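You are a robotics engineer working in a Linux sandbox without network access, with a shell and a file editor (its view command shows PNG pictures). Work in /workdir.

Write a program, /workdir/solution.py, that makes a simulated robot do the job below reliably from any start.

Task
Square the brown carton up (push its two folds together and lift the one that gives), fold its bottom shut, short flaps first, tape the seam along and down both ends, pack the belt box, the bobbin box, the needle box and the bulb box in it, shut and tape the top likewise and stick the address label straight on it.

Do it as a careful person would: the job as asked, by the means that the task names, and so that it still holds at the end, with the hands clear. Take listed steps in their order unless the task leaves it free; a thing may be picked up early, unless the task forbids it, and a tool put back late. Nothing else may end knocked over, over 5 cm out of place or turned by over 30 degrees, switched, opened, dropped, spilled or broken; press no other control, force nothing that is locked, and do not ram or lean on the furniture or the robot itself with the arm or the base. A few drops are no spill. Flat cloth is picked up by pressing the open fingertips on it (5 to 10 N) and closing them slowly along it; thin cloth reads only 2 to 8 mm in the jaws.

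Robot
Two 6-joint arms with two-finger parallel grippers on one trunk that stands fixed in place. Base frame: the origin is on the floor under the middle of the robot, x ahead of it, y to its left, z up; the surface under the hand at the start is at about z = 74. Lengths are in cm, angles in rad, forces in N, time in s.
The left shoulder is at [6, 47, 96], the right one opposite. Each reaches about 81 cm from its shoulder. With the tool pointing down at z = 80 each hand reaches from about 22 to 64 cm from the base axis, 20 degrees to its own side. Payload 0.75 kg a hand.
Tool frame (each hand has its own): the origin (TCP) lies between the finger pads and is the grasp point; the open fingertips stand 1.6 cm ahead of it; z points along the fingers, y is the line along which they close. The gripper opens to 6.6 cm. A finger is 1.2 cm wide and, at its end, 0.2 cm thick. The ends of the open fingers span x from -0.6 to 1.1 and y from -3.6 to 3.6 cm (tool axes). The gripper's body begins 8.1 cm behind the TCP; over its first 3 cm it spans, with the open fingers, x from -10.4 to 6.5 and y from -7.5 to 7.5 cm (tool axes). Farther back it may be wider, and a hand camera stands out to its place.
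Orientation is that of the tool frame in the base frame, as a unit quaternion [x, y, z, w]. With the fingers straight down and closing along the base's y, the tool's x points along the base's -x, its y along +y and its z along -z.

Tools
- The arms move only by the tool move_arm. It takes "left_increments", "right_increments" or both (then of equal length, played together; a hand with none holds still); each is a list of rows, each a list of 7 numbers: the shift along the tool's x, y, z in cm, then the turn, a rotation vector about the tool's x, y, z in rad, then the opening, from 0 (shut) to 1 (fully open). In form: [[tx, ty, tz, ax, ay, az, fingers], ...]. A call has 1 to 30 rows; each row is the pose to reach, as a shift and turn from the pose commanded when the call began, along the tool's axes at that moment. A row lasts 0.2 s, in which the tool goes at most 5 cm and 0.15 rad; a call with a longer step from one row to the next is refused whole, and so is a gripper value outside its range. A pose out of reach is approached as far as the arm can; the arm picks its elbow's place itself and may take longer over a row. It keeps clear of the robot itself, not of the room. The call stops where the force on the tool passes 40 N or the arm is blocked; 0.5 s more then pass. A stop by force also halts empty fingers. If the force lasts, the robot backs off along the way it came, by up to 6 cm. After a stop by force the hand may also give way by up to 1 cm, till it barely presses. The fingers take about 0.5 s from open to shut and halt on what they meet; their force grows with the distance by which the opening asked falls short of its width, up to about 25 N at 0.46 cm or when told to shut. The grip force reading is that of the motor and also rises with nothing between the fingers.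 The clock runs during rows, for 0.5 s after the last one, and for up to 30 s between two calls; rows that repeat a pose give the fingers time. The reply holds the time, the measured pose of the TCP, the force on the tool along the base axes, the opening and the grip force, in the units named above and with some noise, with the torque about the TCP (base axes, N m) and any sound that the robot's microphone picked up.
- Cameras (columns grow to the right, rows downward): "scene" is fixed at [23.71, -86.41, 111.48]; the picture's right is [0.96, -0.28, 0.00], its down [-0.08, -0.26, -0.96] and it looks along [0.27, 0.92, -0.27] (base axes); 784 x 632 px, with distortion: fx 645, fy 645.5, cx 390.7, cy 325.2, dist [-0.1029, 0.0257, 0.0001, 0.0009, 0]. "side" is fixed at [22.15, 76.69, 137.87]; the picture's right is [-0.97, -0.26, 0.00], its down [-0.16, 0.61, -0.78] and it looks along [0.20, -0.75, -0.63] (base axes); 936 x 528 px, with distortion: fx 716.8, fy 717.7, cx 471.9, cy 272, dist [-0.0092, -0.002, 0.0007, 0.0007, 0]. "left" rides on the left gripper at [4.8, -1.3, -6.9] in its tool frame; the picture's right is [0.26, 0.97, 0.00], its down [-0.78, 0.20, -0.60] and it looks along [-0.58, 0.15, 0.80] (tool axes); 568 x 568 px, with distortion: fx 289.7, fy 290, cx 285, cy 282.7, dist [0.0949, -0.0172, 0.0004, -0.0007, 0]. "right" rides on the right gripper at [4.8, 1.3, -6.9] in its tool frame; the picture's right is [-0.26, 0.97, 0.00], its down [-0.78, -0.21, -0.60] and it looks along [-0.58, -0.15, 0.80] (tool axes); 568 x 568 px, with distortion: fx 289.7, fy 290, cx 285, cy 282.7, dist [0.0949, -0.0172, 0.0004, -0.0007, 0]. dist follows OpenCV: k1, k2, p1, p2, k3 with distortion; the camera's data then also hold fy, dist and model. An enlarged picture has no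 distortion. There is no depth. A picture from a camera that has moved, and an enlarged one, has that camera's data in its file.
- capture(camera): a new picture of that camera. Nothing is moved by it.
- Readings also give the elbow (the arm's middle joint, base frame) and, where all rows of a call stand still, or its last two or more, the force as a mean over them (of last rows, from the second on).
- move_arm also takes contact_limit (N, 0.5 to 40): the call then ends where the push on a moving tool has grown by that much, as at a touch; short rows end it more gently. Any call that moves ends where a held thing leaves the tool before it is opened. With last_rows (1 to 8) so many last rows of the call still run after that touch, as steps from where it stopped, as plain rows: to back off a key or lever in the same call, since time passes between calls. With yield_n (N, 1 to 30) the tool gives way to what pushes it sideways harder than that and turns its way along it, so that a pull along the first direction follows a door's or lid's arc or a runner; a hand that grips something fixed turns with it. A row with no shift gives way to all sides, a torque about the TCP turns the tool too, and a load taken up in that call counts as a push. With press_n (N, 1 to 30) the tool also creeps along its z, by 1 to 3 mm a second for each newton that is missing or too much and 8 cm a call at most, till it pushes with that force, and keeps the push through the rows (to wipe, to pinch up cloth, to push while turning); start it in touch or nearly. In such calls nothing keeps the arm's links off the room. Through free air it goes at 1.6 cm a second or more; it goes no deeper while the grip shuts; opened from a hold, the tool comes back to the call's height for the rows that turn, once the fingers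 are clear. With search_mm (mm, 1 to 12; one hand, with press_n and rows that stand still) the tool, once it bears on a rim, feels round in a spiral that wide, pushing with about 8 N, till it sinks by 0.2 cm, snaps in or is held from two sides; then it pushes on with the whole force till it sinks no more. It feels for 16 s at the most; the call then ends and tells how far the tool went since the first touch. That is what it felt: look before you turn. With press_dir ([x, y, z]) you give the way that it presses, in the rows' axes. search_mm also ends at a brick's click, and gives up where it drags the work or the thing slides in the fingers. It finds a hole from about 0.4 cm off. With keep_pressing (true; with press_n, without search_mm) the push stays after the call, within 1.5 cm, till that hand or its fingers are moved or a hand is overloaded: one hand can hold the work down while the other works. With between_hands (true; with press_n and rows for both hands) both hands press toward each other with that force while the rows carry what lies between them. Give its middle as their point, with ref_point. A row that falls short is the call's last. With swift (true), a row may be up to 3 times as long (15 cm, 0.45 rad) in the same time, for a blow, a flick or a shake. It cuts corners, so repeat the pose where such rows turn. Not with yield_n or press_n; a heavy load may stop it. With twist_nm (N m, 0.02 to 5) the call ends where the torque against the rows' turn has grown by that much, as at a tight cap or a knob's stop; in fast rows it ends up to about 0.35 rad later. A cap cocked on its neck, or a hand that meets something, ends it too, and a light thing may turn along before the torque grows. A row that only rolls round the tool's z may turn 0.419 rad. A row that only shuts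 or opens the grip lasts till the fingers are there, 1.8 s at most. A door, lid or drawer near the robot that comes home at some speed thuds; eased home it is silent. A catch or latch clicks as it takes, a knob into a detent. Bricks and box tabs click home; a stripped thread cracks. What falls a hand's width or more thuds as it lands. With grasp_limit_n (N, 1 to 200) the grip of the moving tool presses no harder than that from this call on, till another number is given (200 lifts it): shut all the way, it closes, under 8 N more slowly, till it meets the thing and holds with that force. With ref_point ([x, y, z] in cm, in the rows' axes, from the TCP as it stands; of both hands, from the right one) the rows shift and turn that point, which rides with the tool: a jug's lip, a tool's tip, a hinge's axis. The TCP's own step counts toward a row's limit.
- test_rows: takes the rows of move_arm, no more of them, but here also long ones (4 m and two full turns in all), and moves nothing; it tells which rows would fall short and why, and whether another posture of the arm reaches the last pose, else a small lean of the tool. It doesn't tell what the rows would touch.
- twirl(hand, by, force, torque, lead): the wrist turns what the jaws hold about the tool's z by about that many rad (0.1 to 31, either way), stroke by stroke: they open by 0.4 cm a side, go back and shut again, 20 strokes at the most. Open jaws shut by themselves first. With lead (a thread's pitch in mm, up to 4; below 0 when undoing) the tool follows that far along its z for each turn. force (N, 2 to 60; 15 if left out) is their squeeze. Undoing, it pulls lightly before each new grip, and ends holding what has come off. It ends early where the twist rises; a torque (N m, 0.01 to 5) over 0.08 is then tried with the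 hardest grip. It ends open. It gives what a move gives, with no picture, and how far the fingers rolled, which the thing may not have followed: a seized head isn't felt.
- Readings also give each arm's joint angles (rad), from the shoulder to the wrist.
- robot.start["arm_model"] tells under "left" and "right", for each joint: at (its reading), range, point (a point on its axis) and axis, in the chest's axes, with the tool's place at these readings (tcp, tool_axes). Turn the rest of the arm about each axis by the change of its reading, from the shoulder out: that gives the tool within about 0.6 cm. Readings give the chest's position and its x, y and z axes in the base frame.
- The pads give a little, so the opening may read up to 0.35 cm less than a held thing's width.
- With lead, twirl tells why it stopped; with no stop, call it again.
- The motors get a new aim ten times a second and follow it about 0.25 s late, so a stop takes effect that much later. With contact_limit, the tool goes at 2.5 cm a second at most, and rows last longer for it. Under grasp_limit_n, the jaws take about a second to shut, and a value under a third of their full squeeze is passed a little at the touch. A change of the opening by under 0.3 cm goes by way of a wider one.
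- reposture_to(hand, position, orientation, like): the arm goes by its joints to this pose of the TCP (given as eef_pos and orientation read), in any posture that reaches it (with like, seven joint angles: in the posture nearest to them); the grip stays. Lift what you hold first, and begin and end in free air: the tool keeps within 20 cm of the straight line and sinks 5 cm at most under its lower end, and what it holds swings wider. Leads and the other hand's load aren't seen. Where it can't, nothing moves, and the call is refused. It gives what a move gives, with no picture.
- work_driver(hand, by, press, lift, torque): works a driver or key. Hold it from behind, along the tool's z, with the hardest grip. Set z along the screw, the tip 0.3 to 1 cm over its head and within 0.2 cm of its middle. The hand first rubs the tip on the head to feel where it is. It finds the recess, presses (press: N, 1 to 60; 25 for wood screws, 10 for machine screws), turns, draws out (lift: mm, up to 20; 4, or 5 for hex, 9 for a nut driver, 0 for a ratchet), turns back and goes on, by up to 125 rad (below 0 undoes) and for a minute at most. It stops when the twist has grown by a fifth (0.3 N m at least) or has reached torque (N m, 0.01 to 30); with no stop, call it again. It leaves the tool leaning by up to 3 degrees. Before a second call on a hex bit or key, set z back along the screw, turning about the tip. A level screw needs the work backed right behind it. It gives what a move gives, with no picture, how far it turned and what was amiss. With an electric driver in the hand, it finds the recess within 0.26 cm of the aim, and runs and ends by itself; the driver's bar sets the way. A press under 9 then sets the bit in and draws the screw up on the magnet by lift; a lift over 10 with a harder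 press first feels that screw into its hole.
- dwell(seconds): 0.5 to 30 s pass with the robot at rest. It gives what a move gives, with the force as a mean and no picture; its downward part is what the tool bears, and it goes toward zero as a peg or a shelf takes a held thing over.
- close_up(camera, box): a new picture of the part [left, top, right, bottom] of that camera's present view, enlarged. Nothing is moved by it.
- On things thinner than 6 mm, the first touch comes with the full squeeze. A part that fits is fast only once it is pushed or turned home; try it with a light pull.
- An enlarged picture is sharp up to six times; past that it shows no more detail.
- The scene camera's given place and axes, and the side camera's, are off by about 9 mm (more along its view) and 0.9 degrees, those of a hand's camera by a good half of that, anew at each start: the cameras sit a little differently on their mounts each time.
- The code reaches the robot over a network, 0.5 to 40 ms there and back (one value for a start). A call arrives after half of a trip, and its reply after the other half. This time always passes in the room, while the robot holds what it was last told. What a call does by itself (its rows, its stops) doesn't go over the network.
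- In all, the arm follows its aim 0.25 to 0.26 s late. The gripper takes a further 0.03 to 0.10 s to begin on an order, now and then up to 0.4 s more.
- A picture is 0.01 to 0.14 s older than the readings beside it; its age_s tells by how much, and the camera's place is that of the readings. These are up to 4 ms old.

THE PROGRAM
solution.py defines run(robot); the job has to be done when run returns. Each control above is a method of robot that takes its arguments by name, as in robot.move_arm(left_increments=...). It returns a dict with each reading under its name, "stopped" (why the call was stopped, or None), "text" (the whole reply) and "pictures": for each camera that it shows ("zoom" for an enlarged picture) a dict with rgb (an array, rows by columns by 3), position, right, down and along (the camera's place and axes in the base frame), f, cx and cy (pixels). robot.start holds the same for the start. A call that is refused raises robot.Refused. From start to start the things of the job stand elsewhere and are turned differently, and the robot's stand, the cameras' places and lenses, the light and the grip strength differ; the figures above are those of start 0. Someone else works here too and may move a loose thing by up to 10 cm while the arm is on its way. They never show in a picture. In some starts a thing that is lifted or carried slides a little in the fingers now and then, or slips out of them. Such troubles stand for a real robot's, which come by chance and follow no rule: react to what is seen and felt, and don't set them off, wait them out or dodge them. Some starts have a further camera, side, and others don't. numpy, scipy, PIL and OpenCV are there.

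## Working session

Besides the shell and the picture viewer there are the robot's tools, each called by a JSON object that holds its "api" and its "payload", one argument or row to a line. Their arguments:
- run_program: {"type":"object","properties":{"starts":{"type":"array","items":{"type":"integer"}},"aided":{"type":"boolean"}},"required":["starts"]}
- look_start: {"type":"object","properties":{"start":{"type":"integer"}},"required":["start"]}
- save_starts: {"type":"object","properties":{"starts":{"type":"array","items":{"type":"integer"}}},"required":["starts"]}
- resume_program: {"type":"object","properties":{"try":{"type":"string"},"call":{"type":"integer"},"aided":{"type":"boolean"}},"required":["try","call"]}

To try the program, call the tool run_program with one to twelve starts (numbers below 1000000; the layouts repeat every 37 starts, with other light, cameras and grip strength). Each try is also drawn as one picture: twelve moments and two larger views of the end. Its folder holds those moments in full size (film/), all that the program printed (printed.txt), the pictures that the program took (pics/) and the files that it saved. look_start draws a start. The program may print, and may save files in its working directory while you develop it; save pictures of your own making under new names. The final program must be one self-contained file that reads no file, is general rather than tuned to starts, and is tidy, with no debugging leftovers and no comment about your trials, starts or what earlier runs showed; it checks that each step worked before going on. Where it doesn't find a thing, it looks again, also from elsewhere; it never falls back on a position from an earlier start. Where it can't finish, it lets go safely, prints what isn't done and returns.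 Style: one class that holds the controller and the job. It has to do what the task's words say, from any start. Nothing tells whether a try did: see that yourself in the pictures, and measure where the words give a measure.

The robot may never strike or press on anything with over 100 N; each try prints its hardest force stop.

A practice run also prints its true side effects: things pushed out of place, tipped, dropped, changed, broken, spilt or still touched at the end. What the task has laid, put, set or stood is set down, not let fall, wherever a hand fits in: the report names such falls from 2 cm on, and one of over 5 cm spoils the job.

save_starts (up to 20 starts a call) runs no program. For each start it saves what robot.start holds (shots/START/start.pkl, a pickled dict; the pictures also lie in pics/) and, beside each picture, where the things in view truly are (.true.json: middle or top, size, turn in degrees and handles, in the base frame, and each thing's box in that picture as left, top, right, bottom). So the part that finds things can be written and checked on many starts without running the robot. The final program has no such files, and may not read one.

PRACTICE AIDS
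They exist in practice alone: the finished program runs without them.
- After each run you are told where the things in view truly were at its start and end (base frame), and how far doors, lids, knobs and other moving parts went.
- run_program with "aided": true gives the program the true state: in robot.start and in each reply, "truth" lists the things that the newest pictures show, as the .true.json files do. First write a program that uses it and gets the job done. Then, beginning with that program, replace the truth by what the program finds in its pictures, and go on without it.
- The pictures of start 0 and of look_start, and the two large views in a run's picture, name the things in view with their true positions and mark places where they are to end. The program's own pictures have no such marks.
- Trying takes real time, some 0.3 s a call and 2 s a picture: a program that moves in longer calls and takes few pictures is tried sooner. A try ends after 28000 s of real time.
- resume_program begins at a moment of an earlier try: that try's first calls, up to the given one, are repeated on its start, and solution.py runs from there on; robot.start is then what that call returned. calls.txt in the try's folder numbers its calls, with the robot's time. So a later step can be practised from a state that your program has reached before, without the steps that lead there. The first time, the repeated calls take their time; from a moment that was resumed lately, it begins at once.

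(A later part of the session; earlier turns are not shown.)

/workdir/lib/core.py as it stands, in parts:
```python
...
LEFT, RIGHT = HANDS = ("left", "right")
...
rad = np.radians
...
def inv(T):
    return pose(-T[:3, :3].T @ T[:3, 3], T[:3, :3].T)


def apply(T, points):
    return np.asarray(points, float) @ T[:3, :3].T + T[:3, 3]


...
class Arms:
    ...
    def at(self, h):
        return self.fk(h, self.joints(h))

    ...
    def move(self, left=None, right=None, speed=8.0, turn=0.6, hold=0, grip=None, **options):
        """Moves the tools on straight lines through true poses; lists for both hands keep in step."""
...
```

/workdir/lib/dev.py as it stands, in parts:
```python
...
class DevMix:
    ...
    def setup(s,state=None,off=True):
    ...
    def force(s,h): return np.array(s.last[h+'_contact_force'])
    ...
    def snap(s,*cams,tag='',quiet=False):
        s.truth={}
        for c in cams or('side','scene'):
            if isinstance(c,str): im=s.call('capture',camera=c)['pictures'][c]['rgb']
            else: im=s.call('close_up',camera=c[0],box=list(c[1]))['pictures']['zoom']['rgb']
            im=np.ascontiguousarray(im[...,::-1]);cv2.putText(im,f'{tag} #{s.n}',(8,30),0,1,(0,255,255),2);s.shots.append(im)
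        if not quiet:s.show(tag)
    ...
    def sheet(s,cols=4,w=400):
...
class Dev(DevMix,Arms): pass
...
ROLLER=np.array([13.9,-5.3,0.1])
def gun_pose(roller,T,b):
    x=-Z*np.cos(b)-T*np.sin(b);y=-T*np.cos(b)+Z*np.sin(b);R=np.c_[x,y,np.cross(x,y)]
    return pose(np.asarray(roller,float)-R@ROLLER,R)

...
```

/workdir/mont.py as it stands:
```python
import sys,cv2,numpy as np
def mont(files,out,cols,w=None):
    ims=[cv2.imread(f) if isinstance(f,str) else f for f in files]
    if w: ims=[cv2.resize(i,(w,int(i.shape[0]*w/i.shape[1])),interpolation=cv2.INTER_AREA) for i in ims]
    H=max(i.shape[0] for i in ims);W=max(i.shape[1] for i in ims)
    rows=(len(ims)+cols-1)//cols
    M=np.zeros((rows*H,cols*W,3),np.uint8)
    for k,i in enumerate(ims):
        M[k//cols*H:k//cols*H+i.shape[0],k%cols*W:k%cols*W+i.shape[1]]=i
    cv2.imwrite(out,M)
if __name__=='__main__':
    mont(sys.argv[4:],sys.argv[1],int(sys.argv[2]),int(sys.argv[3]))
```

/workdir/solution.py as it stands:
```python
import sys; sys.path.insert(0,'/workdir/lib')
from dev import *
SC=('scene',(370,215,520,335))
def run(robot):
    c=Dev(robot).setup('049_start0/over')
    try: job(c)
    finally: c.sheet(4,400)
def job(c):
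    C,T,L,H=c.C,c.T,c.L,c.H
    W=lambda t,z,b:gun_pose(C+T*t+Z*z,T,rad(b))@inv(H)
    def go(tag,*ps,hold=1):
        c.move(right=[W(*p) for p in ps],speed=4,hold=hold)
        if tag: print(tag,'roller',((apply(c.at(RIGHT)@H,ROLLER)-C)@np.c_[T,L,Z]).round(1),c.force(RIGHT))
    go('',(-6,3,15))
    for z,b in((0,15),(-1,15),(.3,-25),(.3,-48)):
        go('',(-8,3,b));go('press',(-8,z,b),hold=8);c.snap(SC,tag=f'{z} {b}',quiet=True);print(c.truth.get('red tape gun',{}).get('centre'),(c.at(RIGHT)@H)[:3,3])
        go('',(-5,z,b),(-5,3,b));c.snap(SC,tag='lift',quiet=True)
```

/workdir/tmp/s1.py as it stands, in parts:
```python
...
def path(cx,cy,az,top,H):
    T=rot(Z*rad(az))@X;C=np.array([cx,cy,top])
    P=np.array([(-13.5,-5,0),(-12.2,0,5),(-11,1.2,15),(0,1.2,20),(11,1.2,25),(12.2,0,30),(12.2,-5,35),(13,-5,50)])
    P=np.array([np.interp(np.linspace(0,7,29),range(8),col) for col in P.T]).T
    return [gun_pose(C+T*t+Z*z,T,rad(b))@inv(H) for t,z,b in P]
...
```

```bash
cd /workdir; cat lib/core.py; cat lib/dev.py; cat dry.py
```

```text
import numpy as np
import cv2
from scipy.optimize import least_squares
from scipy.spatial.transform import Rotation

LEFT, RIGHT = HANDS = ("left", "right")
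X, Y, Z = np.eye(3)
TABLE = 74.0
JOINTS = [0, 1, 3, 4, 5, 6]
UPPER_ARM, FOREARM, HAND_LENGTH, ELBOW_OFFSET = 30.594, 30.0, 19.975, 0.1974
TOOL_IN_WRIST = np.array([[0.0, 0, 1], [0, 1, 0], [-1, 0, 0]])
JOINT_FRICTION = np.array([4.0, 9.5, 8.5, 3.0, 3.0, 6.0]) / 1000
JOINT_SAG = np.array([0.0, 3.5, 2.8, 7.0, 0.7, -2.5]) / 1000
TIP = 1.6
FULL_GAP = 6.6
rad = np.radians


class Stuck(Exception):
    pass


def unit(v):
    v = np.asarray(v, float)
    return v / np.linalg.norm(v)


def rot(v):
    return Rotation.from_rotvec(v).as_matrix()


def rotvec(R):
    return Rotation.from_matrix(R).as_rotvec()


def pose(p, R=None):
    T = np.eye(4)
    T[:3, 3] = p
    if R is not None:
        T[:3, :3] = R
    return T


def inv(T):
    return pose(-T[:3, :3].T @ T[:3, 3], T[:3, :3].T)


def apply(T, points):
    return np.asarray(points, float) @ T[:3, :3].T + T[:3, 3]


def shift(T, d):
    return pose(T[:3, 3] + d, T[:3, :3])


def turn_about(T, point, v):
    R = rot(v)
    return pose(point - R @ point, R) @ T


def axes(z, y):
    z = unit(z)
    y = unit(y - z * (z @ y))
    return np.c_[np.cross(y, z), y, z]


def blend(A, B, s):
    return pose(A[:3, 3] + (B[:3, 3] - A[:3, 3]) * s, A[:3, :3] @ rot(rotvec(A[:3, :3].T @ B[:3, :3]) * s))


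def span(A, B, distance, angle):
    """How far two poses are apart, in units of a distance or an angle, whichever is more."""
    return max(np.linalg.norm(B[:3, 3] - A[:3, 3]) / distance, np.linalg.norm(rotvec(A[:3, :3].T @ B[:3, :3])) / angle)


def camera_pose(picture):
    return pose(picture["position"], Rotation.from_matrix(np.c_[picture["right"], picture["down"], picture["along"]]).as_matrix())


def tip(p, R, side=0.0):
    """The tool pose that has the fingertips' middle, or a point `side` cm off it along y, at p."""
    return pose(np.asarray(p, float) - TIP * R[:, 2] - side * R[:, 1], R)


def spin(axis, angles):
    """Rotation matrices about a coordinate axis, one for each angle."""
    R = np.zeros(np.shape(angles) + (3, 3))
    i, j = (axis + 1) % 3, (axis + 2) % 3
    R[..., axis, axis] = 1
    R[..., i, i] = R[..., j, j] = np.cos(angles)
    R[..., j, i] = np.sin(angles)
    R[..., i, j] = -R[..., j, i]
    return R


def block(centre, size, R=None):
    return pose(centre, R), np.asarray(size, float) / 2


def grid(xs, ys, zs, radius=0.0):
    return [(x, y, z, radius) for x in xs for y in ys for z in zs]


def hand_spheres(opening):
    """Points with radii that outline the gripper, in the tool frame."""
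    gap = opening * FULL_GAP / 2
    spheres = []
    for back in (0.0, 1.5, 3.0, 5.0, 6.7):
        wide, inner, outer = 0.6 + 0.32 * back, gap + 0.1 * back, gap + 0.2 + 0.38 * back
        spheres += grid((-wide, wide), (-outer, -inner, inner, outer), (TIP - back,))
    spheres += grid((-2.5, 1.5), np.linspace(-7.5, 7.5, 7), (-7.1, -9.9))
    spheres += grid((4.0, 6.2), (-2.4, 0.0, 2.4), (-6.7, -8.9))
    spheres += grid((-11.0, -8.5, -6.0), (-2.7, 0.0, 2.7), (-9.1, -13.7))
    spheres += grid((0.0,), (0.0,), (-12.0, -15.0, -18.0, -20.0), 3.4)
    return np.array(spheres)


def block_distance(points, solid):
    T, half = solid
    d = np.abs((points - T[:3, 3]) @ T[:3, :3]) - half
    return np.linalg.norm(np.maximum(d, 0), axis=-1) + np.minimum(d.max(axis=-1), 0)


class Arms:
    def __init__(self, robot):
        self.robot = robot
        self.last = robot.start
        chest = np.array(robot.start["chest position"])
        model = robot.start["arm_model"]
        self.shoulder = {h: chest + model[h]["point"][1] for h in HANDS}
        self.sense = {h: np.sign(model[h]["axis"][0][2]) for h in HANDS}
        self.limits = np.array(model[LEFT]["range"])[JOINTS] + [0.1, -0.1]
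        self.limits[4] = 0.2, 2.0
        self.limits[2, 0] = 0.4
        self.offset = {h: np.zeros(6) for h in HANDS}
        self.opening = {h: 1.0 for h in HANDS}
        self.load = {h: np.zeros((0, 4)) for h in HANDS}
        self.commanded, self.aim, self.drift, self.bias = {}, {}, {}, {}
        for h in HANDS:
            self.resync(h)
        self.mount = {h: inv(self.commanded[h]) @ camera_pose(robot.start["pictures"][h]) for h in HANDS}
        self.solids = {"table": block([70, 0, TABLE - 5], [94, 300, 10]),
                       "platform": block([-10, 0, 73.5], [57, 130, 20])}
        self.rng = np.random.default_rng(0)

    # ---- kinematics

    def chain(self, h, q):
        """Elbow, wrist, tool position and tool axes for joint angles q (any leading shape)."""
        q, s = np.asarray(q, float), self.sense[h]
        waist = spin(2, s * q[..., 0])
        elbow = self.shoulder[h] + UPPER_ARM * (waist @ spin(1, q[..., 1] + ELBOW_OFFSET))[..., 2]
        fore = waist @ spin(1, q[..., 1] + q[..., 2] - np.pi / 2)
        wrist = elbow + FOREARM * fore[..., 0]
        R = fore @ spin(0, s * q[..., 3]) @ spin(1, q[..., 4]) @ spin(0, s * q[..., 5]) @ TOOL_IN_WRIST
        return elbow, wrist, wrist + HAND_LENGTH * R[..., 2], R

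    def fk(self, h, q):
        return pose(*self.chain(h, q)[2:])

    def ik(self, h, T):
        """The joint angles that put the tool at the poses T, with the wrist bent forward; NaN where it is too far."""
        s, T = self.sense[h], np.asarray(T)
        x, y, z = np.moveaxis(T[..., :3, 3] - HAND_LENGTH * T[..., :3, 2] - self.shoulder[h], -1, 0)
        d = np.sqrt(x * x + y * y + z * z)
        d = np.where((d > 12) & (d < UPPER_ARM + FOREARM - 0.2), d, np.nan)
        q0 = s * np.arctan2(y, x)
        upper = np.arctan2(np.hypot(x, y), z) - np.arccos((UPPER_ARM ** 2 + d * d - FOREARM ** 2) / (2 * UPPER_ARM * d))
        bend = np.arccos((d * d - UPPER_ARM ** 2 - FOREARM ** 2) / (2 * UPPER_ARM * FOREARM))
        M = np.swapaxes(spin(2, s * q0) @ spin(1, upper + bend - np.pi / 2), -1, -2) @ T[..., :3, :3] @ TOOL_IN_WRIST.T
        return np.stack([q0, upper - ELBOW_OFFSET, bend + ELBOW_OFFSET, s * np.arctan2(M[..., 1, 0], -M[..., 2, 0]),
                         np.arccos(np.clip(M[..., 0, 0], -1, 1)), s * np.arctan2(M[..., 0, 1], M[..., 0, 2])], -1)

    def leeway(self, Q):
        """How far joint angles stay from their limits and from the stretched arm; negative if they are out of reach."""
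        return np.nan_to_num(np.minimum(Q - self.limits[:, 0], self.limits[:, 1] - Q).min(-1), nan=-1.0)

    def postures(self, h, T):
        q = self.ik(h, T)
        return [q] if self.leeway(q) > 0 else []

    def follow(self, h, poses, q=None, jump=0.7):
        """Joint angles along closely spaced poses, starting from q; None if the arm cannot follow them."""
        Q = self.ik(h, poses)
        if self.leeway(Q).min() > 0 and np.abs(np.diff(Q, axis=0, prepend=[Q[0] if q is None else q])).max() <= jump:
            return Q
        return None

    def read_pose(self, h):
        return pose(self.last[h + "_eef_pos"], Rotation.from_quat(self.last[h + "_orientation"]).as_matrix())

    def joints(self, h):
        coarse, fine = np.array(self.last[h + "_joint angles"])[JOINTS], self.ik(h, self.read_pose(h))
        return (fine if np.abs(fine - coarse).max() < 0.03 else coarse) + self.offset[h]

    def at(self, h):
        return self.fk(h, self.joints(h))

    def goal(self, h):
        return self.fk(h, self.aim[h])

    def tip_at(self, h, side=0.0):
        return apply(self.at(h), [0, side, TIP])

    def gap(self, h):
        return self.last[h + "_finger_gap"]

    def resync(self, h):
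        self.commanded[h], self.aim[h] = self.read_pose(h), self.joints(h)
        self.drift[h], self.bias[h] = np.zeros(6), np.zeros(6)

    # ---- clearance

    def body(self, h, Q, opening=None):
        """Centres (poses x points x 3) and radii of the spheres that outline an arm and its load."""
        elbow, wrist, p, R = self.chain(h, np.atleast_2d(Q))
        spheres = np.r_[hand_spheres(self.opening[h] if opening is None else opening), self.load[h]]
        hand = p[:, None] + np.einsum("nij,kj->nki", R, spheres[:, :3])
        along = np.linspace(0, 0.85, 6)[None, :, None]
        arm = elbow[:, None] * (1 - along) + wrist[:, None] * along
        return np.concatenate([hand, arm], 1), np.r_[spheres[:, 3], np.full(6, 3.4)]

    def clearance(self, h, Q, ignore=(), other=None, opening=None, detail=False):
        """The least distance to the known solids and to the other arm, for each row of joint angles."""
        points, radii = self.body(h, Q, opening)
        gaps = {name: (block_distance(points, solid) - radii).min(1)
                for name, solid in self.solids.items() if not name.startswith(tuple(ignore))}
        if "arm" not in ignore:
            mate = HANDS[h == LEFT]
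            there, sizes = self.body(mate, self.aim[mate] if other is None else other)
            d2 = (points ** 2).sum(2)[:, :, None] + (there ** 2).sum(2)[:, None] - 2 * points @ there.transpose(0, 2, 1)
            gaps["arm"] = (np.sqrt(np.maximum(d2, 0)) - radii[:, None] - sizes).min((1, 2)) - 1.0
        if detail:
            return gaps
        return np.min(list(gaps.values()), 0)

    def plan(self, h, target, margin=2.0, ignore=()):
        """A path by the joints from the present aim to the target angles that keeps clear of everything."""
        start = self.aim[h]
        weights = np.array([55, 55, 40, 18, 22, 12.0])
        ends = self.clearance(h, [start, target], ignore)

        def line(a, b):
            return np.linspace(a, b, int(np.linalg.norm((b - a) * weights) / 1.5) + 2)

        def free(a, b):
            Q = line(a, b)
            need = np.full(len(Q), margin)
            for end, gap in zip((start, target), ends):
                need = np.minimum(need, gap - 0.15 + 0.15 * np.linalg.norm((Q - end) * weights, axis=1))
            return np.all(self.clearance(h, Q, ignore) >= need)

        def raised(q):
            T, options = self.fk(h, q), [[]]
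            for d in (Z * 6, -T[:3, 2] * 6 + Z * 2, Z * 14, -T[:3, 2] * 8 + Z * 12, Z * 24 - X * 4):
                path = self.follow(h, [shift(T, d * s) for s in (0.25, 0.5, 0.75, 1)], q)
                if path is not None and free(q, path[-1]):
                    options.append([path[-1]])
            return options

        def length(nodes):
            return np.linalg.norm(np.diff(nodes, axis=0) * weights, axis=1).sum()

        if free(start, target):
            return [target]
        routes = [([start] + a, b + [target]) for a in raised(start) for b in raised(target)]
        for head, tail in sorted(routes, key=lambda r: length(r[0] + r[1])):
            if free(head[-1], tail[0]):
                return head[1:] + tail
        for attempt in range(400):
            head, tail = routes[self.rng.integers(len(routes))]
            via = (head[-1] + tail[0]) / 2 + self.rng.normal(size=6) * [0.3, 0.3, 0.3, 0.5, 0.5, 0.7] * (0.5 + attempt / 300)
            via = np.clip(via - [0, 0.2, 0, 0, 0, 0], *self.limits.T)
            if self.clearance(h, via, ignore)[0] > margin and free(head[-1], via) and free(via, tail[0]):
                return head[1:] + [via] + tail
        raise Stuck(f"no free way for the {h} hand")

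    # ---- motion

    def call(self, name, **arguments):
        reply = getattr(self.robot, name)(**arguments)
        if "left_eef_pos" in reply:
            self.last = reply
        return reply

    def motor_pose(self, h, q):
        """The pose to command so that the soft, rubbing joints come to the true angles q."""
        self.drift[h] = np.clip(self.drift[h] + (q - self.aim[h]) / 0.002, -1, 1)
        self.aim[h] = q
        return self.fk(h, q - self.offset[h] + JOINT_FRICTION * self.drift[h] - JOINT_SAG + self.bias[h])

    def play(self, paths, hold=0, **options):
        """Runs rows of true joint angles, for one hand or both; tells whether they ran to their end."""
        rows = [{h: self.commanded[h] for h in paths}]
        for i in range(max(len(Q) for Q in paths.values()) + hold):
            before, after = rows[-1], {h: self.motor_pose(h, Q[min(i, len(Q) - 1)]) for h, Q in paths.items()}
            parts = int(max(span(before[h], after[h], 4.9, 0.147) for h in paths)) + 1
            rows += [{h: blend(before[h], after[h], (k + 1) / parts) for h in paths} for k in range(parts)]
        for chunk in np.array_split(rows[1:], np.ceil((len(rows) - 1) / 30)):
            steps = {h: [inv(self.commanded[h]) @ row[h] for row in chunk] for h in paths}
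            reply = self.call("move_arm", **options, **{
                h + "_increments": [[*map(float, S[:3, 3]), *map(float, rotvec(S[:3, :3])), float(self.opening[h])] for S in steps[h]]
                for h in paths})
            self.commanded.update(chunk[-1])
            if reply["stopped"]:
                for h in paths:
                    self.resync(h)
                return False
        return True

    def settle(self, *hands, within=0.15):
        """Takes out what is left of the tracking error of hands that stand in free air."""
        for attempt in range(3):
            astray = [h for h in hands if span(self.at(h), self.goal(h), within, 0.02) > 1]
            if not astray:
                return
            for h in astray:
                error = np.clip(self.aim[h] - self.joints(h), -0.04, 0.04)
                moves = np.abs(error) > 0.0015
                self.bias[h] = self.bias[h] + error * moves * np.where(error * self.drift[h] < 0, 0.5, 1.0)
                self.drift[h] = np.where(moves, np.sign(error), self.drift[h])
            self.play({h: [self.aim[h]] for h in astray})

    def move(self, left=None, right=None, speed=8.0, turn=0.6, hold=0, grip=None, **options):
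        """Moves the tools on straight lines through true poses; lists for both hands keep in step."""
        ways = {h: list(way) if isinstance(way, list) else [way] for h, way in zip(HANDS, (left, right)) if way is not None}
        for h, opening in (grip or {}).items():
            self.opening[h] = opening
            ways.setdefault(h, [self.goal(h)])
        legs = max(len(way) for way in ways.values())
        ways = {h: [self.goal(h)] + way + way[-1:] * (legs - len(way)) for h, way in ways.items()}
        rows = np.max([[span(a, b, speed, turn) / 0.2 for a, b in zip(way, way[1:])] for way in ways.values()], 0)
        marks = np.r_[0, np.cumsum(rows + 1e-6)]
        times = np.interp(np.linspace(0, marks[-1], int(np.ceil(marks[-1])) + 1)[1:], marks, np.arange(legs + 1))
        for refinement in range(4):
            paths = {h: self.follow(h, [blend(way[i], way[i + 1], t - i) for t in times for i in [min(int(t), legs - 1)]], self.aim[h], 2.0)
                     for h, way in ways.items()}
            if any(Q is None for Q in paths.values()):
                raise Stuck("a hand cannot follow its way")
            jumps = np.max([np.abs(np.diff(np.r_[[self.aim[h]], Q], axis=0)).max(1) for h, Q in paths.items()], 0) > 0.3
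            if not jumps.any():
                break
            times = np.sort(np.r_[times, ((np.r_[0, times[:-1]] + times) / 2)[jumps]])
        else:
            raise Stuck("a hand's way twists its wrist")
        return self.play(paths, hold, **options)

    def travel(self, h, target, opening=None, margin=2.0, ignore=(), pace=1.0):
        """Goes through free air to a pose or to joint angles."""
        if np.shape(target) == (4, 4):
            options = self.postures(h, target)
            if not options:
                raise Stuck(f"a pose is out of the {h} hand's reach")
            target = min(options, key=lambda q: np.abs(q - self.aim[h]).sum())
        if opening is not None:
            self.opening[h] = opening
        nodes = [self.aim[h]] + self.plan(h, target, margin, ignore)
        self.bias[h] = self.bias[h] * 0.5
        Q = np.concatenate([np.linspace(a, b, 60) for a, b in zip(nodes, nodes[1:])])
        p, R = self.chain(h, Q)[2:]
        turned = np.linalg.norm(rotvec(R[:-1].transpose(0, 2, 1) @ R[1:]), axis=1)
        cost = np.max([np.linalg.norm(np.diff(p, axis=0), axis=1) / 4.0, turned / 0.135, np.abs(np.diff(Q, axis=0)).max(1) / 0.2], 0)
        marks = np.r_[0, np.cumsum(cost / pace + 1e-9)]
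        times = np.linspace(0, marks[-1], int(np.ceil(marks[-1])) + 1)[1:]
        if not self.play({h: np.array([np.interp(times, marks, column) for column in Q.T]).T}):
            raise Stuck(f"the {h} hand met something on its way")

    def viewpoint(self, h, eye, target, margin=2.0, ignore=()):
        """The nearest free posture that has the hand's camera at `eye`, looking at `target`."""
        along = unit(np.asarray(target, float) - eye)
        first = axes(along, X if abs(along[0]) < 0.9 else Z)
        options = [q for roll in np.arange(0, 6.28, 0.2)
                   for q in self.postures(h, pose(eye, first @ rot(Z * roll)) @ inv(self.mount[h])) if abs(q[4]) > 0.25]
        if options:
            options = np.array(options)
            options = options[self.clearance(h, options, ignore) > margin]
        if not len(options):
            return None
        return min(options, key=lambda q: np.linalg.norm(q - self.aim[h]))
import pickle,os
from core import *
np.set_printoptions(precision=2,suppress=True,linewidth=200)
OFF0={'left':rad([-0.84,-0.66,0.18,1.59,0.91,-0.5]),'right':rad([-1.4,-0.12,-0.42,0.7,3.84,-3.76])}
class DevMix:
    n=0
    def __init__(s,robot):
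        if 'left' not in robot.start.get('pictures',{}) or 'arm_model' not in robot.start or 'right' not in robot.start['pictures']:
            st=pickle.load(open('/workdir/shots/0/start.pkl','rb'));real=robot.start
            class R: pass
            r=R();r.start=st;super().__init__(r);s.robot=robot
            if 'left_eef_pos' in real: s.last=real
        else: super().__init__(robot)
    def setup(s,state=None,off=True):
        s.shots=[];s.truth={};s.log=[]
        if state:
            d=pickle.load(open('/workdir/runs/'+state+'.pkl','rb'))
            if 'K' in d:
                s.offset=d['dq'];s.commanded=d['cmd'];s.aim=d['q'];s.opening=d['open'];s.n=d['n'];s.last=d['last']
            else: d.pop('limits',0);s.__dict__.update(d)
        elif off:
            s.offset=dict(OFF0)
            for h in HANDS:s.resync(h)
        return s
    def save(s,name):
        if isinstance(s.robot,Fake): return
        d={k:v for k,v in s.__dict__.items() if k not in('robot','shots','log')};d['n']=s.n
        d['last']={k:v for k,v in s.last.items() if k!='pictures'}
        pickle.dump(d,open(name+'.pkl','wb'));print('saved',name,'at call',s.n)
    def call(s,name,**kw):
        s.n+=1
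        if isinstance(s.robot,Fake):
            s.last=dict(s.last)
            for h in HANDS:
                q=np.zeros(7);q[JOINTS]=s.aim[h]-s.offset[h];s.last[h+'_joint angles']=q;T=s.fk(h,q[JOINTS]);s.last[h+'_eef_pos']=T[:3,3];s.last[h+'_orientation']=Rotation.from_matrix(T[:3,:3]).as_quat()
                if h+'_increments' in kw:
                    a=np.array([[0]*7]+kw[h+'_increments']);step=np.linalg.norm(np.diff(a[:,:3],axis=0),axis=1).max()
                    tn=max(np.linalg.norm(rotvec(rot(p[3:6]).T@rot(q_[3:6]))) for p,q_ in zip(a,a[1:]))
                    if step>5 or tn>.15: print('DRY: long row',s.n,h,step,tn)
            z={'rgb':np.zeros((10,10,3),np.uint8)}
            return dict(s.last,stopped=None,pictures={k:z for k in('zoom','left','right','side','scene')})
        r=super().call(name,**kw)
        for t in r.get('truth',[]):s.truth[t['name']]=t
        if name=='move_arm':
            extra=[l for l in r['text'].split('\n') if not l.startswith(('left_','right_','chest','t:','stops so far')) and 'joints allow' not in l]
            if extra: print('   !',s.n,str(extra)[:260])
            for h in HANDS:
                if h+'_increments' in kw:
                    s.log.append((h,s.n,s.aim[h].copy(),s.joints(h),s.drift[h].copy()))
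                    if np.abs(s.joints(h)-s.aim[h]).max()>.3: print('   joint miss',h,s.joints(h),s.aim[h])
        return r
    def force(s,h): return np.array(s.last[h+'_contact_force'])
    def rep(s,tag='',hands=HANDS):
        if isinstance(s.robot,Fake):
            print(tag,*[f"{h[0]} q{s.aim[h].round(1)} "+str({k:round(float(v[0]),1) for k,v in s.clearance(h,s.aim[h],detail=True).items() if v[0]<2}) for h in hands]);return
        print(tag,'#%d'%s.n,*[f"{h[0]}: tip {s.tip_at(h).round(1)} err {(s.at(h)[:3,3]-s.goal(h)[:3,3]).round(1)} F {s.force(h).round(0)} g {s.gap(h)}" for h in hands])
    def snap(s,*cams,tag='',quiet=False):
        s.truth={}
        for c in cams or('side','scene'):
            if isinstance(c,str): im=s.call('capture',camera=c)['pictures'][c]['rgb']
            else: im=s.call('close_up',camera=c[0],box=list(c[1]))['pictures']['zoom']['rgb']
            im=np.ascontiguousarray(im[...,::-1]);cv2.putText(im,f'{tag} #{s.n}',(8,30),0,1,(0,255,255),2);s.shots.append(im)
        if not quiet:s.show(tag)
    def show(s,tag=''):
        o=[]
        for n,t in sorted(s.truth.items()):
            if 'now' in t:
                if abs(t['now'])>.6 and n not in('brown carton back wall',): o.append(''.join(w[0] for w in n.split()[2:])+':%g'%t['now'])
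            elif n in('brown carton','red tape gun') or ('tape' in n):o.append(f"{n[-6:]}{t.get('centre')}y{t.get('yaw')}t{t.get('tilt')}")
        if o:print('   T',tag,' '.join(o))
    def sheet(s,cols=4,w=400):
        if isinstance(s.robot,Fake): return
        if os.path.exists('/workdir/tmp/m.png'): os.remove('/workdir/tmp/m.png')
        pickle.dump(s.log,open('log.pkl','wb'))
        ims=[cv2.resize(i,(w,int(i.shape[0]*w/i.shape[1])),interpolation=cv2.INTER_AREA) for i in s.shots]
        if not ims:return
        H=max(i.shape[0] for i in ims);cols=min(cols,len(ims));M=np.zeros((H*((len(ims)+cols-1)//cols),cols*w,3),np.uint8)
        for k,i in enumerate(ims):M[k//cols*H:k//cols*H+i.shape[0],k%cols*w:k%cols*w+w]=i
        cv2.imwrite('/workdir/tmp/m.png',M)
class Dev(DevMix,Arms): pass
class Fake:
    """offline stand-in for the robot"""
    def __init__(s,start=0): s.start=pickle.load(open(f'/workdir/shots/{start}/start.pkl','rb'))
GUN_SPH=np.array([(-13.5,-1.7,0,2),(-10,-1.7,0,2),(3.4,.2,0,6),(13.9,-5.3,1.5,1.7),(13.9,-5.3,-1.5,1.7),(10.5,-3,0,3)])
ROLLER=np.array([13.9,-5.3,0.1])
def gun_pose(roller,T,b):
    x=-Z*np.cos(b)-T*np.sin(b);y=-T*np.cos(b)+Z*np.sin(b);R=np.c_[x,y,np.cross(x,y)]
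    return pose(np.asarray(roller,float)-R@ROLLER,R)

def lying(c,default=((47.7,2.2),6)):
    t=c.truth.get('brown carton',{'centre':[*default[0],0],'yaw':default[1]-90});yaw=rad(t['yaw']+90);u=rot([0,0,yaw])@Y;v=rot([0,0,yaw])@X
    M=np.array(t['centre'],float);M[2]=74.2
    return u,v,M+11*u,M-11*u
COR=np.array([(a,b,d) for a in(-11,11) for b in(-7.5,7.5) for d in(-12.65,12.65)])
def Kof(xy,yaw,tipping,lift=0):
    R=rot(Z*rad(yaw))@rot(Y*rad(tipping))@np.c_[Y,Z,X]
    return pose([*xy,TABLE+lift-(COR@R.T)[:,2].min()],R)
def tr(c,*names):
    for n in names:
        t=c.truth.get('brown carton'+(' '+n if n else ''))
        if t: print('   ',n,{k:v for k,v in t.items() if k in('centre','pivot','axis','now','top','yaw','tilt')})

def lean(az,pitch,roll=0):
    """tool pointing toward azimuth az, pitch deg below horizontal, housing up at roll 0"""
    return rot(Z*rad(az))@rot(Y*rad(pitch+90))@rot(Z*rad(roll))
import sys; sys.path.insert(0,'/workdir/lib')
from dev import *
import runpy
runpy.run_path('/workdir/solution.py')['run'](Fake())
```

```bash
cd /workdir; ls runs | tail -5; ls runs/049_start0 runs/049_start0/pics; cat shots/0/pics/*scene*.true.json 2>/dev/null | python -c "
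import json,sys
d=json.load(sys.stdin)
for t in (d if isinstance(d,list) else d.get('things',d)): print(t)
" | cut -c1-400; ls shots/0 shots/0/pics
```

```text
046_start0
047_start0
048_start0
049_start0
050_start0
runs/049_start0:
air.pkl
calls.txt
film
film.png
log.pkl
over.pkl
pics
printed.txt
solution.py

runs/049_start0/pics:
151_scene.json
151_scene.png
156_zoom.json
156_zoom.png
158_zoom.json
158_zoom.png
161_zoom.json
161_zoom.png
163_zoom.json
163_zoom.png
164_zoom.json
164_zoom.png
165_right.json
165_right.png
166_left.json
166_left.png
{'name': 'brown carton', 'centre': [46.5, 1.4, 74.2], 'size': [22.0, 10.1, 0.4], 'yaw': -87.0, 'tilt': 0, 'foot_top_z': [74.0, 74.3]}
{'name': 'belt box', 'centre': [52.2, 27.6, 75.9], 'size': [11.0, 5.0, 3.0], 'yaw': -84.0, 'tilt': 0, 'foot_top_z': [74.4, 77.4], 'box': [347, 323, 392, 356]}
{'name': 'brown carton inside', 'top': [42.0, 1.1, 81.8], 'size': [20.8, 13.8], 'yaw': -87.0}
{'name': 'bobbin box', 'centre': [43.8, 26.5, 75.8], 'size': [9.5, 4.5, 2.8], 'yaw': -89.0, 'tilt': 0, 'foot_top_z': [74.4, 77.2], 'box': [309, 330, 343, 361]}
{'name': 'needle box', 'centre': [33.5, 30.6, 75.6], 'size': [7.0, 4.0, 2.4], 'yaw': 2.0, 'tilt': 0, 'foot_top_z': [74.4, 76.8], 'box': [248, 335, 288, 356]}
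{'name': 'bulb box', 'centre': [34.1, 22.1, 76.1], 'size': [6.8, 3.4, 3.4], 'yaw': 7.0, 'tilt': 0, 'foot_top_z': [74.4, 77.8], 'box': [254, 342, 298, 370]}
{'name': 'address label', 'centre': [67.2, -27.2, 81.5], 'size': [7.6, 11.4, 0.0], 'yaw': -101.0, 'tilt': 0, 'foot_top_z': [81.4, 81.6], 'box': [550, 393, 669, 425]}
{'name': 'brown carton back bottom flap', 'centre': [38.5, -14.1, 75.1], 'handles': [[35.7, -17.8, 75.1]], 'moves': 'turns', 'axis': [0.06, -1.0, 0.0], 'pivot': [42.3, -13.9, 75.1], 'now': 0.0, 'shut_open': [90.0, 0.0], 'box': [298, 409, 402, 492]}
{'name': 'brown carton right bottom flap', 'centre': [39.0, -17.6, 74.4], 'handles': [[35.9, -15.4, 74.4]], 'moves': 'turns', 'axis': [-0.06, 1.0, -0.03], 'pivot': [42.9, -17.4, 74.4], 'now': -0.0, 'shut_open': [90.0, 0.0], 'box': [340, 480, 406, 495]}
{'name': 'brown carton back wall', 'centre': [47.3, -13.6, 75.1], 'moves': 'turns', 'axis': [-1.0, -0.06, 0.0], 'pivot': [47.9, -24.6, 74.9], 'now': 178.0, 'shut_open': [90.0, 0.0], 'box': [349, 398, 486, 481]}
{'name': 'brown carton front bottom flap', 'centre': [37.6, 0.9, 74.2], 'handles': [[34.4, 4.2, 74.2]], 'moves': 'turns', 'axis': [-0.06, 1.0, 0.0], 'pivot': [41.4, 1.1, 74.2], 'now': 0.0, 'shut_open': [90.0, 0.0], 'box': [279, 386, 311, 443]}
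{'name': 'brown carton right wall', 'centre': [47.5, -17.1, 74.4], 'moves': 'turns', 'axis': [-1.0, -0.06, 0.0], 'pivot': [47.1, -9.6, 74.3], 'now': 2.0, 'shut_open': [90.0, 0.0], 'box': [406, 467, 483, 484]}
{'name': 'brown carton left bottom flap', 'centre': [37.8, 4.4, 74.8], 'handles': [[35.0, 1.8, 74.9]], 'moves': 'turns', 'axis': [0.06, -1.0, 0.03], 'pivot': [41.6, 4.6, 74.8], 'now': 0.0, 'shut_open': [90.0, 0.0], 'box': [281, 378, 351, 416]}
{'name': 'order tray', 'centre': [42.3, 26.9, 74.6], 'size': [20.0, 30.0, 1.2], 'yaw': -86.0, 'tilt': 0, 'foot_top_z': [74.0, 75.2], 'box': [231, 330, 410, 381]}
{'name': 'brown carton left wall', 'centre': [46.3, 4.9, 74.8], 'moves': 'turns', 'axis': [-1.0, -0.06, 0.0], 'pivot': [46.7, -2.6, 74.9], 'now': 2.0, 'shut_open': [90.0, 0.0], 'box': [327, 371, 413, 408]}
{'name': 'brown carton back top flap', 'centre': [56.2, -13.1, 75.1], 'handles': [[59.2, -12.9, 75.1]], 'moves': 'turns', 'axis': [-0.06, 1.0, 0.0], 'pivot': [52.4, -13.3, 75.1], 'now': 0.0, 'shut_open': [90.0, 0.0], 'box': [417, 393, 539, 465]}
shots/0:
pics
start.pkl

shots/0/pics:
000_left.json
000_left.png
000_left.true.json
000_right.json
000_right.png
000_right.true.json
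000_scene.json
000_scene.png
000_scene.true.json
000_side.json
000_side.png
000_side.true.json
```

View /workdir/start0/pics/000_scene.png

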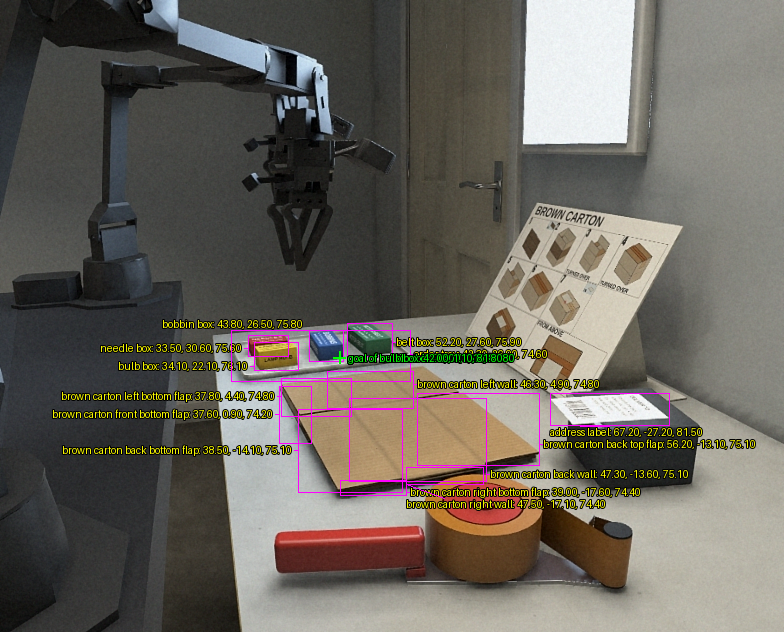

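```bash
cd /workdir; python mont.py tmp/m.png 3 600 runs/049_start0/pics/1{56,58,61,63,64}_zoom.png runs/049_start0/pics/165_right.png; cat runs/049_start0/solution.py; cat runs/049_start0/printed.txt; cat runs/050_start0/printed.txt
```

```text
import sys; sys.path.insert(0,'/workdir/lib')
from dev import *
SC=('scene',(220,120,560,440));SD=('side',(350,0,750,300))
def run(robot):
    c=Dev(robot).setup('048_start0/gun')
    try: job(c)
    finally: c.sheet(4,400)
def job(c):
    C,T,L=c.C,c.T,c.L
    c.H=H=inv(c.at(RIGHT))@pose([42.1,-38.8,93.7],rot(Z*rad(-13))@rot(Y*rad(46.3)));print(inv(H))
    c.load[RIGHT]=np.c_[apply(H,GUN_SPH[:,:3]),GUN_SPH[:,3]];c.solids.pop('gun')
    W=lambda t,z,b:gun_pose(C+T*t+Z*z,T,rad(b))@inv(H)
    c.travel(RIGHT,W(-16,-4.5,0),pace=.6,margin=1.5);c.settle(RIGHT);c.rep('air',[RIGHT]);c.snap(SC,tag='air');print(c.truth.get('red tape gun'),gun_pose(C+T*-16+Z*-4.5,T,0)[:3,3]);c.save('air')
    def go(tag,*ps):
        c.move(right=[W(*p) for p in ps],speed=3,hold=1);print(tag,'roller',((apply(c.at(RIGHT)@H,ROLLER)-C)@np.c_[T,L,Z]).round(1),c.force(RIGHT),c.force(LEFT));c.snap(SC,tag=tag)
    go('press',(-11,-4.5,0))
    go('up',(-11,-1,0))
    go('over',(-11.3,.3,5),(-10.5,.8,10),(-6,.8,15));c.save('over');c.snap(SD,'right','left')
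    print([n for n in c.truth])
[[ 0.66 -0.01  0.75 -7.2 ]
 [-0.01 -1.   -0.01 -2.45]
 [ 0.75  0.   -0.66 -1.42]
 [ 0.    0.    0.    1.  ]]
air #121 r: tip [ 58.8 -16.2 106.9] err [-0.  -0.1 -0.4] F [21.  9.  1.] g 2.17
   T air carton[37.4, -14.0, 86.6]y-34.0t90 bbf:90.3 btf:-1.7 fbf:89.9 lbf:93.8 lw:87.6 rbf:90.2 rw:87.6 pe gun[59.2, -18.3, 101.0]y-156.0t87
{'name': 'red tape gun', 'centre': [59.2, -18.3, 101.0], 'size': [30.7, 12.5, 5.8], 'yaw': -156.0, 'tilt': 87, 'foot_top_z': [85.3, 116.7], 'handles': [[58.2, -17.2, 110.4]]} [ 59.51 -19.53 101.3 ]
saved air at call 122
press roller [-12.9  -0.5  -4.6] [19.2  5.3 -0.5] [ 1.2  3.4 11.7]
   T press carton[37.4, -14.0, 86.6]y-34.0t90 bbf:90.3 btf:-1.7 fbf:89.9 lbf:93.8 lw:87.6 rbf:90.2 rw:87.6 pe gun[56.3, -16.9, 101.4]y-79.0t88
up roller [-12.8  -0.6  -0.4] [-11.4  -9.7 -11. ] [ 0.7  3.3 11.8]
   T up carton[37.4, -14.0, 86.6]y-34.0t90 bbf:90.3 btf:-1.7 fbf:89.9 lbf:93.8 lw:87.6 rbf:90.2 rw:87.6 pe gun[56.1, -16.9, 105.7]y-64.0t88
over roller [-6.   0.2  1.5] [10.5 11.1  3.6] [-0.5  2.  11.3]
   T over carton[37.4, -14.0, 86.6]y-33.0t90 bbf:90.3 btf:-1.8 fbf:89.9 lbf:93.8 lw:87.6 rbf:90.2 rw:87.6 pe gun[47.7, -10.7, 108.0]y-36.0t89
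saved over at call 128
   T  carton[37.4, -14.0, 86.6]y-33.0t90 bbf:90.3 btf:-1.8 fbf:89.9 lbf:93.8 lw:87.6 rbf:90.2 rw:87.6 pe gun[47.7, -10.7, 108.0]y-36.0t89
['brown carton', 'belt box', 'brown carton inside', 'bobbin box', 'needle box', 'bulb box', 'address label', 'brown carton back bottom flap', 'brown carton front bottom flap', 'brown carton left bottom flap', 'red tape gun', 'brown carton back wall', 'brown carton right bottom flap', 'brown carton left wall', 'brown carton right wall', 'brown carton back top flap']
   T  carton[37.4, -14.0, 86.6]y-33.0t90 bbf:90.3 btf:-1.8 fbf:89.8 lbf:93.8 lw:87.6 rbf:90.2 rw:87.6 pe gun[47.4, -10.8, 108.0]y-43.0t87
   T  carton[37.4, -14.0, 86.6]y-33.0t90 bbf:90.3 btf:-1.8 fbf:89.8 lbf:93.8 lw:87.6 rbf:90.2 rw:87.6 pe gun[47.3, -10.9, 111.7]y-42.0t88
```

View /workdir/tmp/m.png

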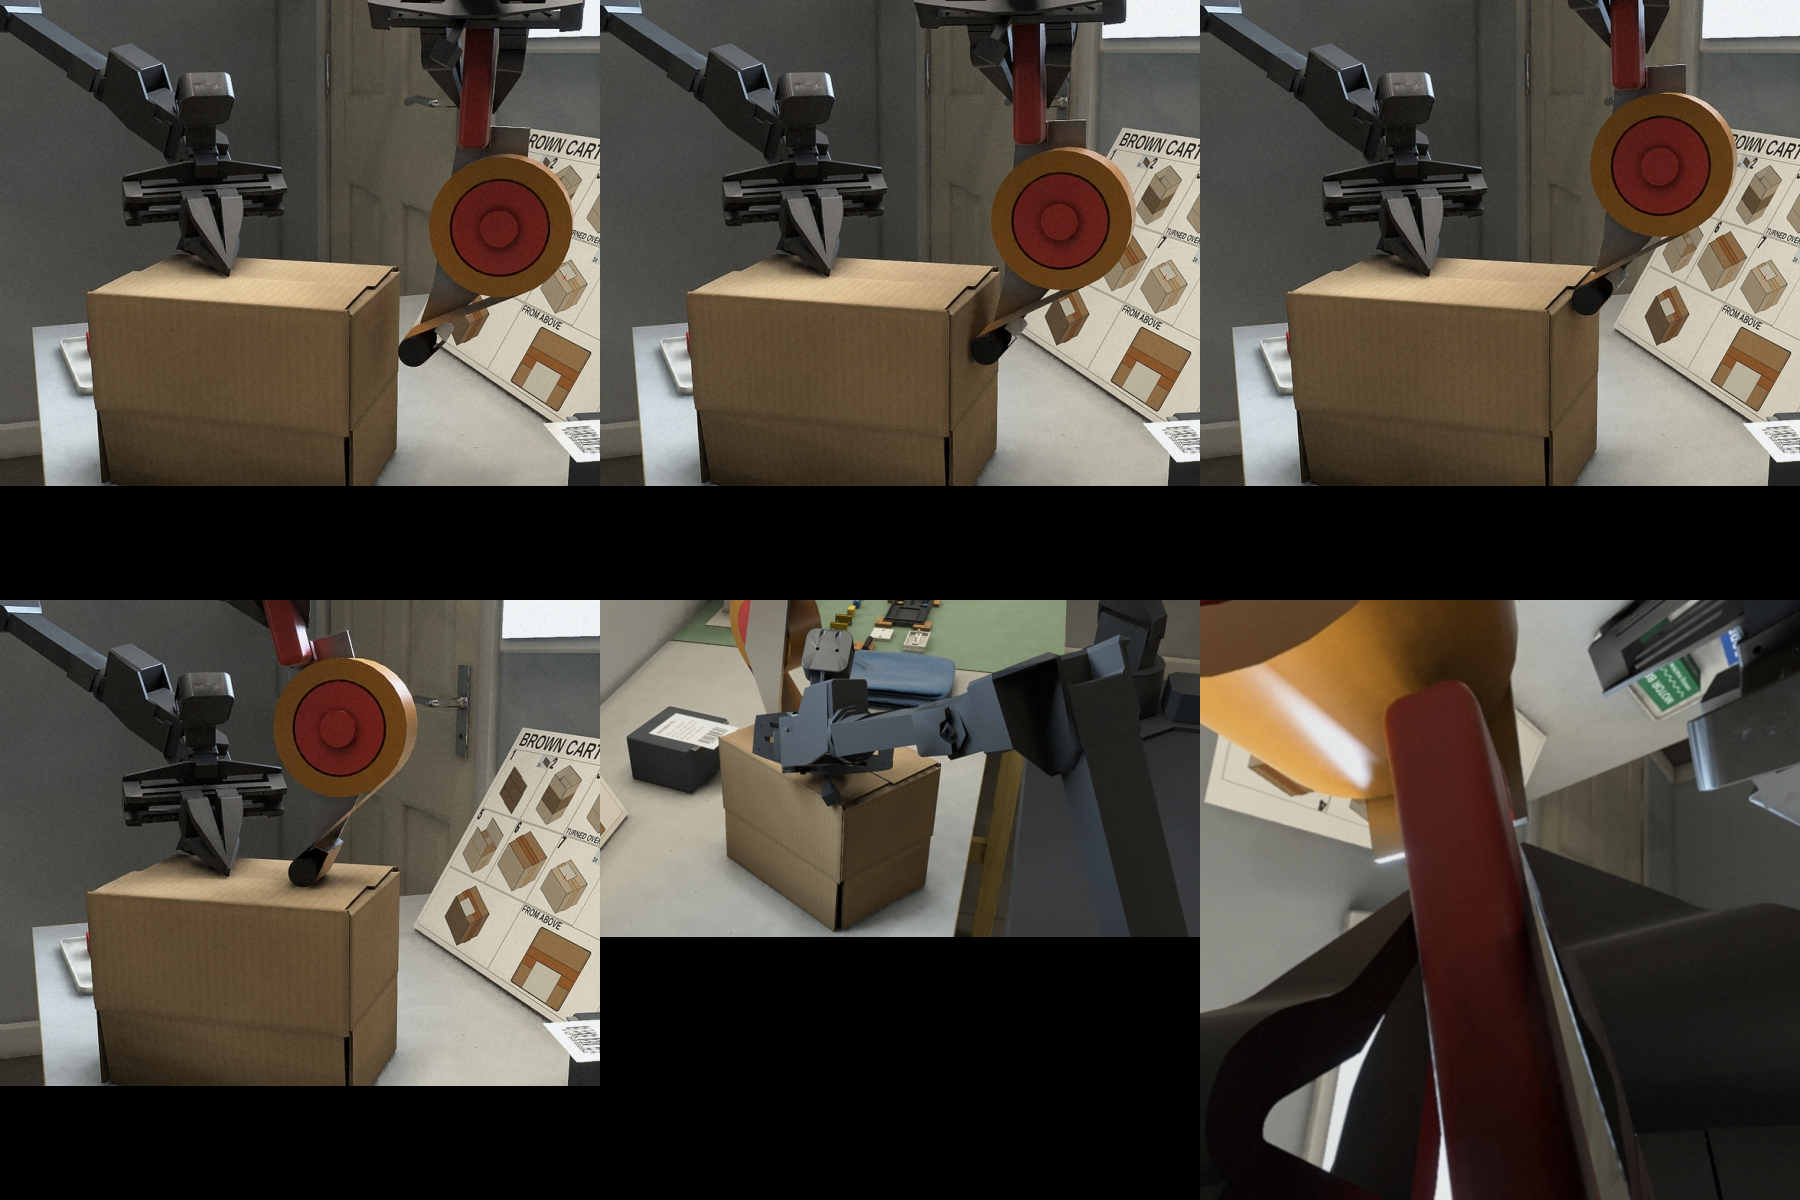

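```bash
cd /workdir; cat > solution.py <<'E'
import sys; sys.path.insert(0,'/workdir/lib')
from dev import *
SC=('scene',(330,195,530,355))
def run(robot):
    c=Dev(robot).setup('049_start0/over')
    try: job(c)
    finally: c.sheet(4,400)
def job(c):
    C,T,L,H=c.C,c.T,c.L,c.H
    W=lambda t,z,b:gun_pose(C+T*t+Z*z,T,rad(b))@inv(H)
    def go(tag,*ps,hold=1):
        c.move(right=[W(*p) for p in ps],speed=4,hold=hold)
        if tag: print(tag,'roller',((apply(c.at(RIGHT)@H,ROLLER)-C)@np.c_[T,L,Z]).round(1),c.force(RIGHT))
    go('',(-6,3,15))
    for z,b in((0,15),(-1,15),(0,30),(0,0)):
        go('',(-9,3,b));go('press',(-9,z,b),hold=8);c.snap(SC,tag=f'{z} {b}',quiet=True);print(c.truth.get('red tape gun',{}).get('centre'),(c.at(RIGHT)@H)[:3,3])
        go('',(-6,z,b),(-6,3,b));c.snap(SC,tag='lift',quiet=True)
E
python dry.py
```

```text
press roller [-9.  0. -0.] [10.5 11.1  3.6]
None [ 50.58 -13.5  106.7 ]
press roller [-9.  0. -1.] [10.5 11.1  3.6]
None [ 50.58 -13.5  105.7 ]
press roller [-9. -0.  0.] [10.5 11.1  3.6]
None [ 47.36 -11.33 106.59]
press roller [-9.  0. -0.] [10.5 11.1  3.6]
None [ 53.71 -15.61 105.8 ]
```

{"api": "resume_program", "payload": {
  "try": "049_start0",
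  "call": 128,
  "aided": true
}}

```text
start 0: the program ran to its end; ended at 274 s after 21 calls; force stops 0; side effects: pk carton back bottom is still touched; pk carton front bottom is still touched; pk gun is still touched; picture: runs/051_start0/film.png
truly, at the start (base frame, cm): brown carton middle [46.5, 1.4, 74.2], turned -87.0 degrees; belt box middle [52.2, 27.6, 75.9], turned -84.0 degrees; brown carton inside top [42.0, 1.1, 81.8], turned -87.0 degrees; bobbin box middle [43.8, 26.5, 75.8], turned -89.0 degrees; needle box middle [33.5, 30.6, 75.6], turned 2.0 degrees; bulb box middle [34.1, 22.1, 76.1], turned 7.0 degrees; address label middle [67.2, -27.2, 81.5], turned -101.0 degrees; brown carton back bottom flap middle [38.5, -14.1, 75.1], turned to 0.0 degrees (shut 90.0, open 0.0); brown carton right bottom flap middle [39.0, -17.6, 74.4], turned to -0.0 degrees (shut 90.0, open 0.0); brown carton back wall middle [47.3, -13.6, 75.1], turned to 178.0 degrees (shut 90.0, open 0.0); brown carton front bottom flap middle [37.6, 0.9, 74.2], turned to 0.0 degrees (shut 90.0, open 0.0); brown carton right wall middle [47.5, -17.1, 74.4], turned to 2.0 degrees (shut 90.0, open 0.0); brown carton left bottom flap middle [37.8, 4.4, 74.8], turned to 0.0 degrees (shut 90.0, open 0.0); order tray middle [42.3, 26.9, 74.6], turned -86.0 degrees; brown carton left wall middle [46.3, 4.9, 74.8], turned to 2.0 degrees (shut 90.0, open 0.0); brown carton back top flap middle [56.2, -13.1, 75.1], turned to 0.0 degrees (shut 90.0, open 0.0)
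truly, at the end (base frame, cm): brown carton middle [37.3, -14.1, 86.6], turned -33.0 degrees; belt box middle [52.2, 27.6, 75.9], turned -84.0 degrees; brown carton inside top [41.6, -7.7, 91.1], turned -33.0 degrees; bobbin box middle [43.8, 26.5, 75.8], turned -89.0 degrees; needle box middle [33.5, 30.6, 75.6], turned 2.0 degrees; bulb box middle [34.1, 22.1, 76.1], turned 7.0 degrees; address label middle [67.2, -27.2, 81.5], turned -101.0 degrees; brown carton back bottom flap middle [44.2, -4.8, 91.7], turned to 90.3 degrees (shut 90.0, open 0.0); brown carton front bottom flap middle [39.4, -10.9, 91.7], turned to 89.9 degrees (shut 90.0, open 0.0); brown carton left bottom flap middle [35.6, -3.9, 91.0], turned to 93.8 degrees (shut 90.0, open 0.0); red tape gun middle [50.4, -13.1, 110.1], turned -134.0 degrees; brown carton back wall middle [46.3, -1.6, 86.6], turned to 92.4 degrees (shut 90.0, open 0.0); brown carton right bottom flap middle [48.0, -11.8, 91.3], turned to 90.1 degrees (shut 90.0, open 0.0); brown carton left wall middle [32.5, -1.7, 86.6], turned to 87.6 degrees (shut 90.0, open 0.0); brown carton right wall middle [51.2, -14.0, 86.6], turned to 87.6 degrees (shut 90.0, open 0.0); brown carton back top flap middle [46.4, -1.5, 77.8], turned to -1.9 degrees (shut 90.0, open 0.0)
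truly, parts that move: brown carton back bottom flap turns from 90 (shut) to 0 (open) degrees: 0 at the start, 0 to 90.3 on the way, 90.3 at the end; brown carton right bottom flap turns from 90 (shut) to 0 (open) degrees: -0 at the start, -0 to 90.2 on the way, 90.1 at the end; brown carton back wall turns from 90 (shut) to 0 (open) degrees: 178 at the start, 92.4 to 178 on the way, 92.4 at the end; brown carton front bottom flap turns from 90 (shut) to 0 (open) degrees: 0 at the start, 0 to 89.9 on the way, 89.9 at the end; brown carton right wall turns from 90 (shut) to 0 (open) degrees: 2 at the start, 2 to 87.6 on the way, 87.6 at the end; brown carton left bottom flap turns from 90 (shut) to 0 (open) degrees: 0 at the start, 0 to 93.8 on the way, 93.8 at the end; brown carton left wall turns from 90 (shut) to 0 (open) degrees: 2 at the start, 2 to 87.6 on the way, 87.6 at the end; brown carton back top flap turns from 90 (shut) to 0 (open) degrees: 0 at the start, -1.9 to 0 on the way, -1.9 at the end
press roller [-8.9  0.2  1.1] [7.2 8.3 2.3]
[49.9, -12.4, 108.0] [ 50.41 -13.52 107.82]
   ! 133 ['heard: rip']
   ! 136 ['heard: rip']
press roller [-8.9  0.7  1.1] [7.3 5.8 5.7]
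[49.8, -12.3, 108.0] [ 50.39 -13.36 107.79]
   ! 138 ['heard: rip']
   ! 141 ['heard: rip']
press roller [-8.7  0.4  1.4] [6.1 9.9 2.6]
[46.2, -10.1, 107.8] [ 47.03 -11.22 107.96]
   ! 143 ['heard: rip']
press roller [-8.9  0.1  0.9] [12.5  8.8  4.8]
[53.1, -14.6, 107.1] [ 53.5  -15.61 106.67]
```

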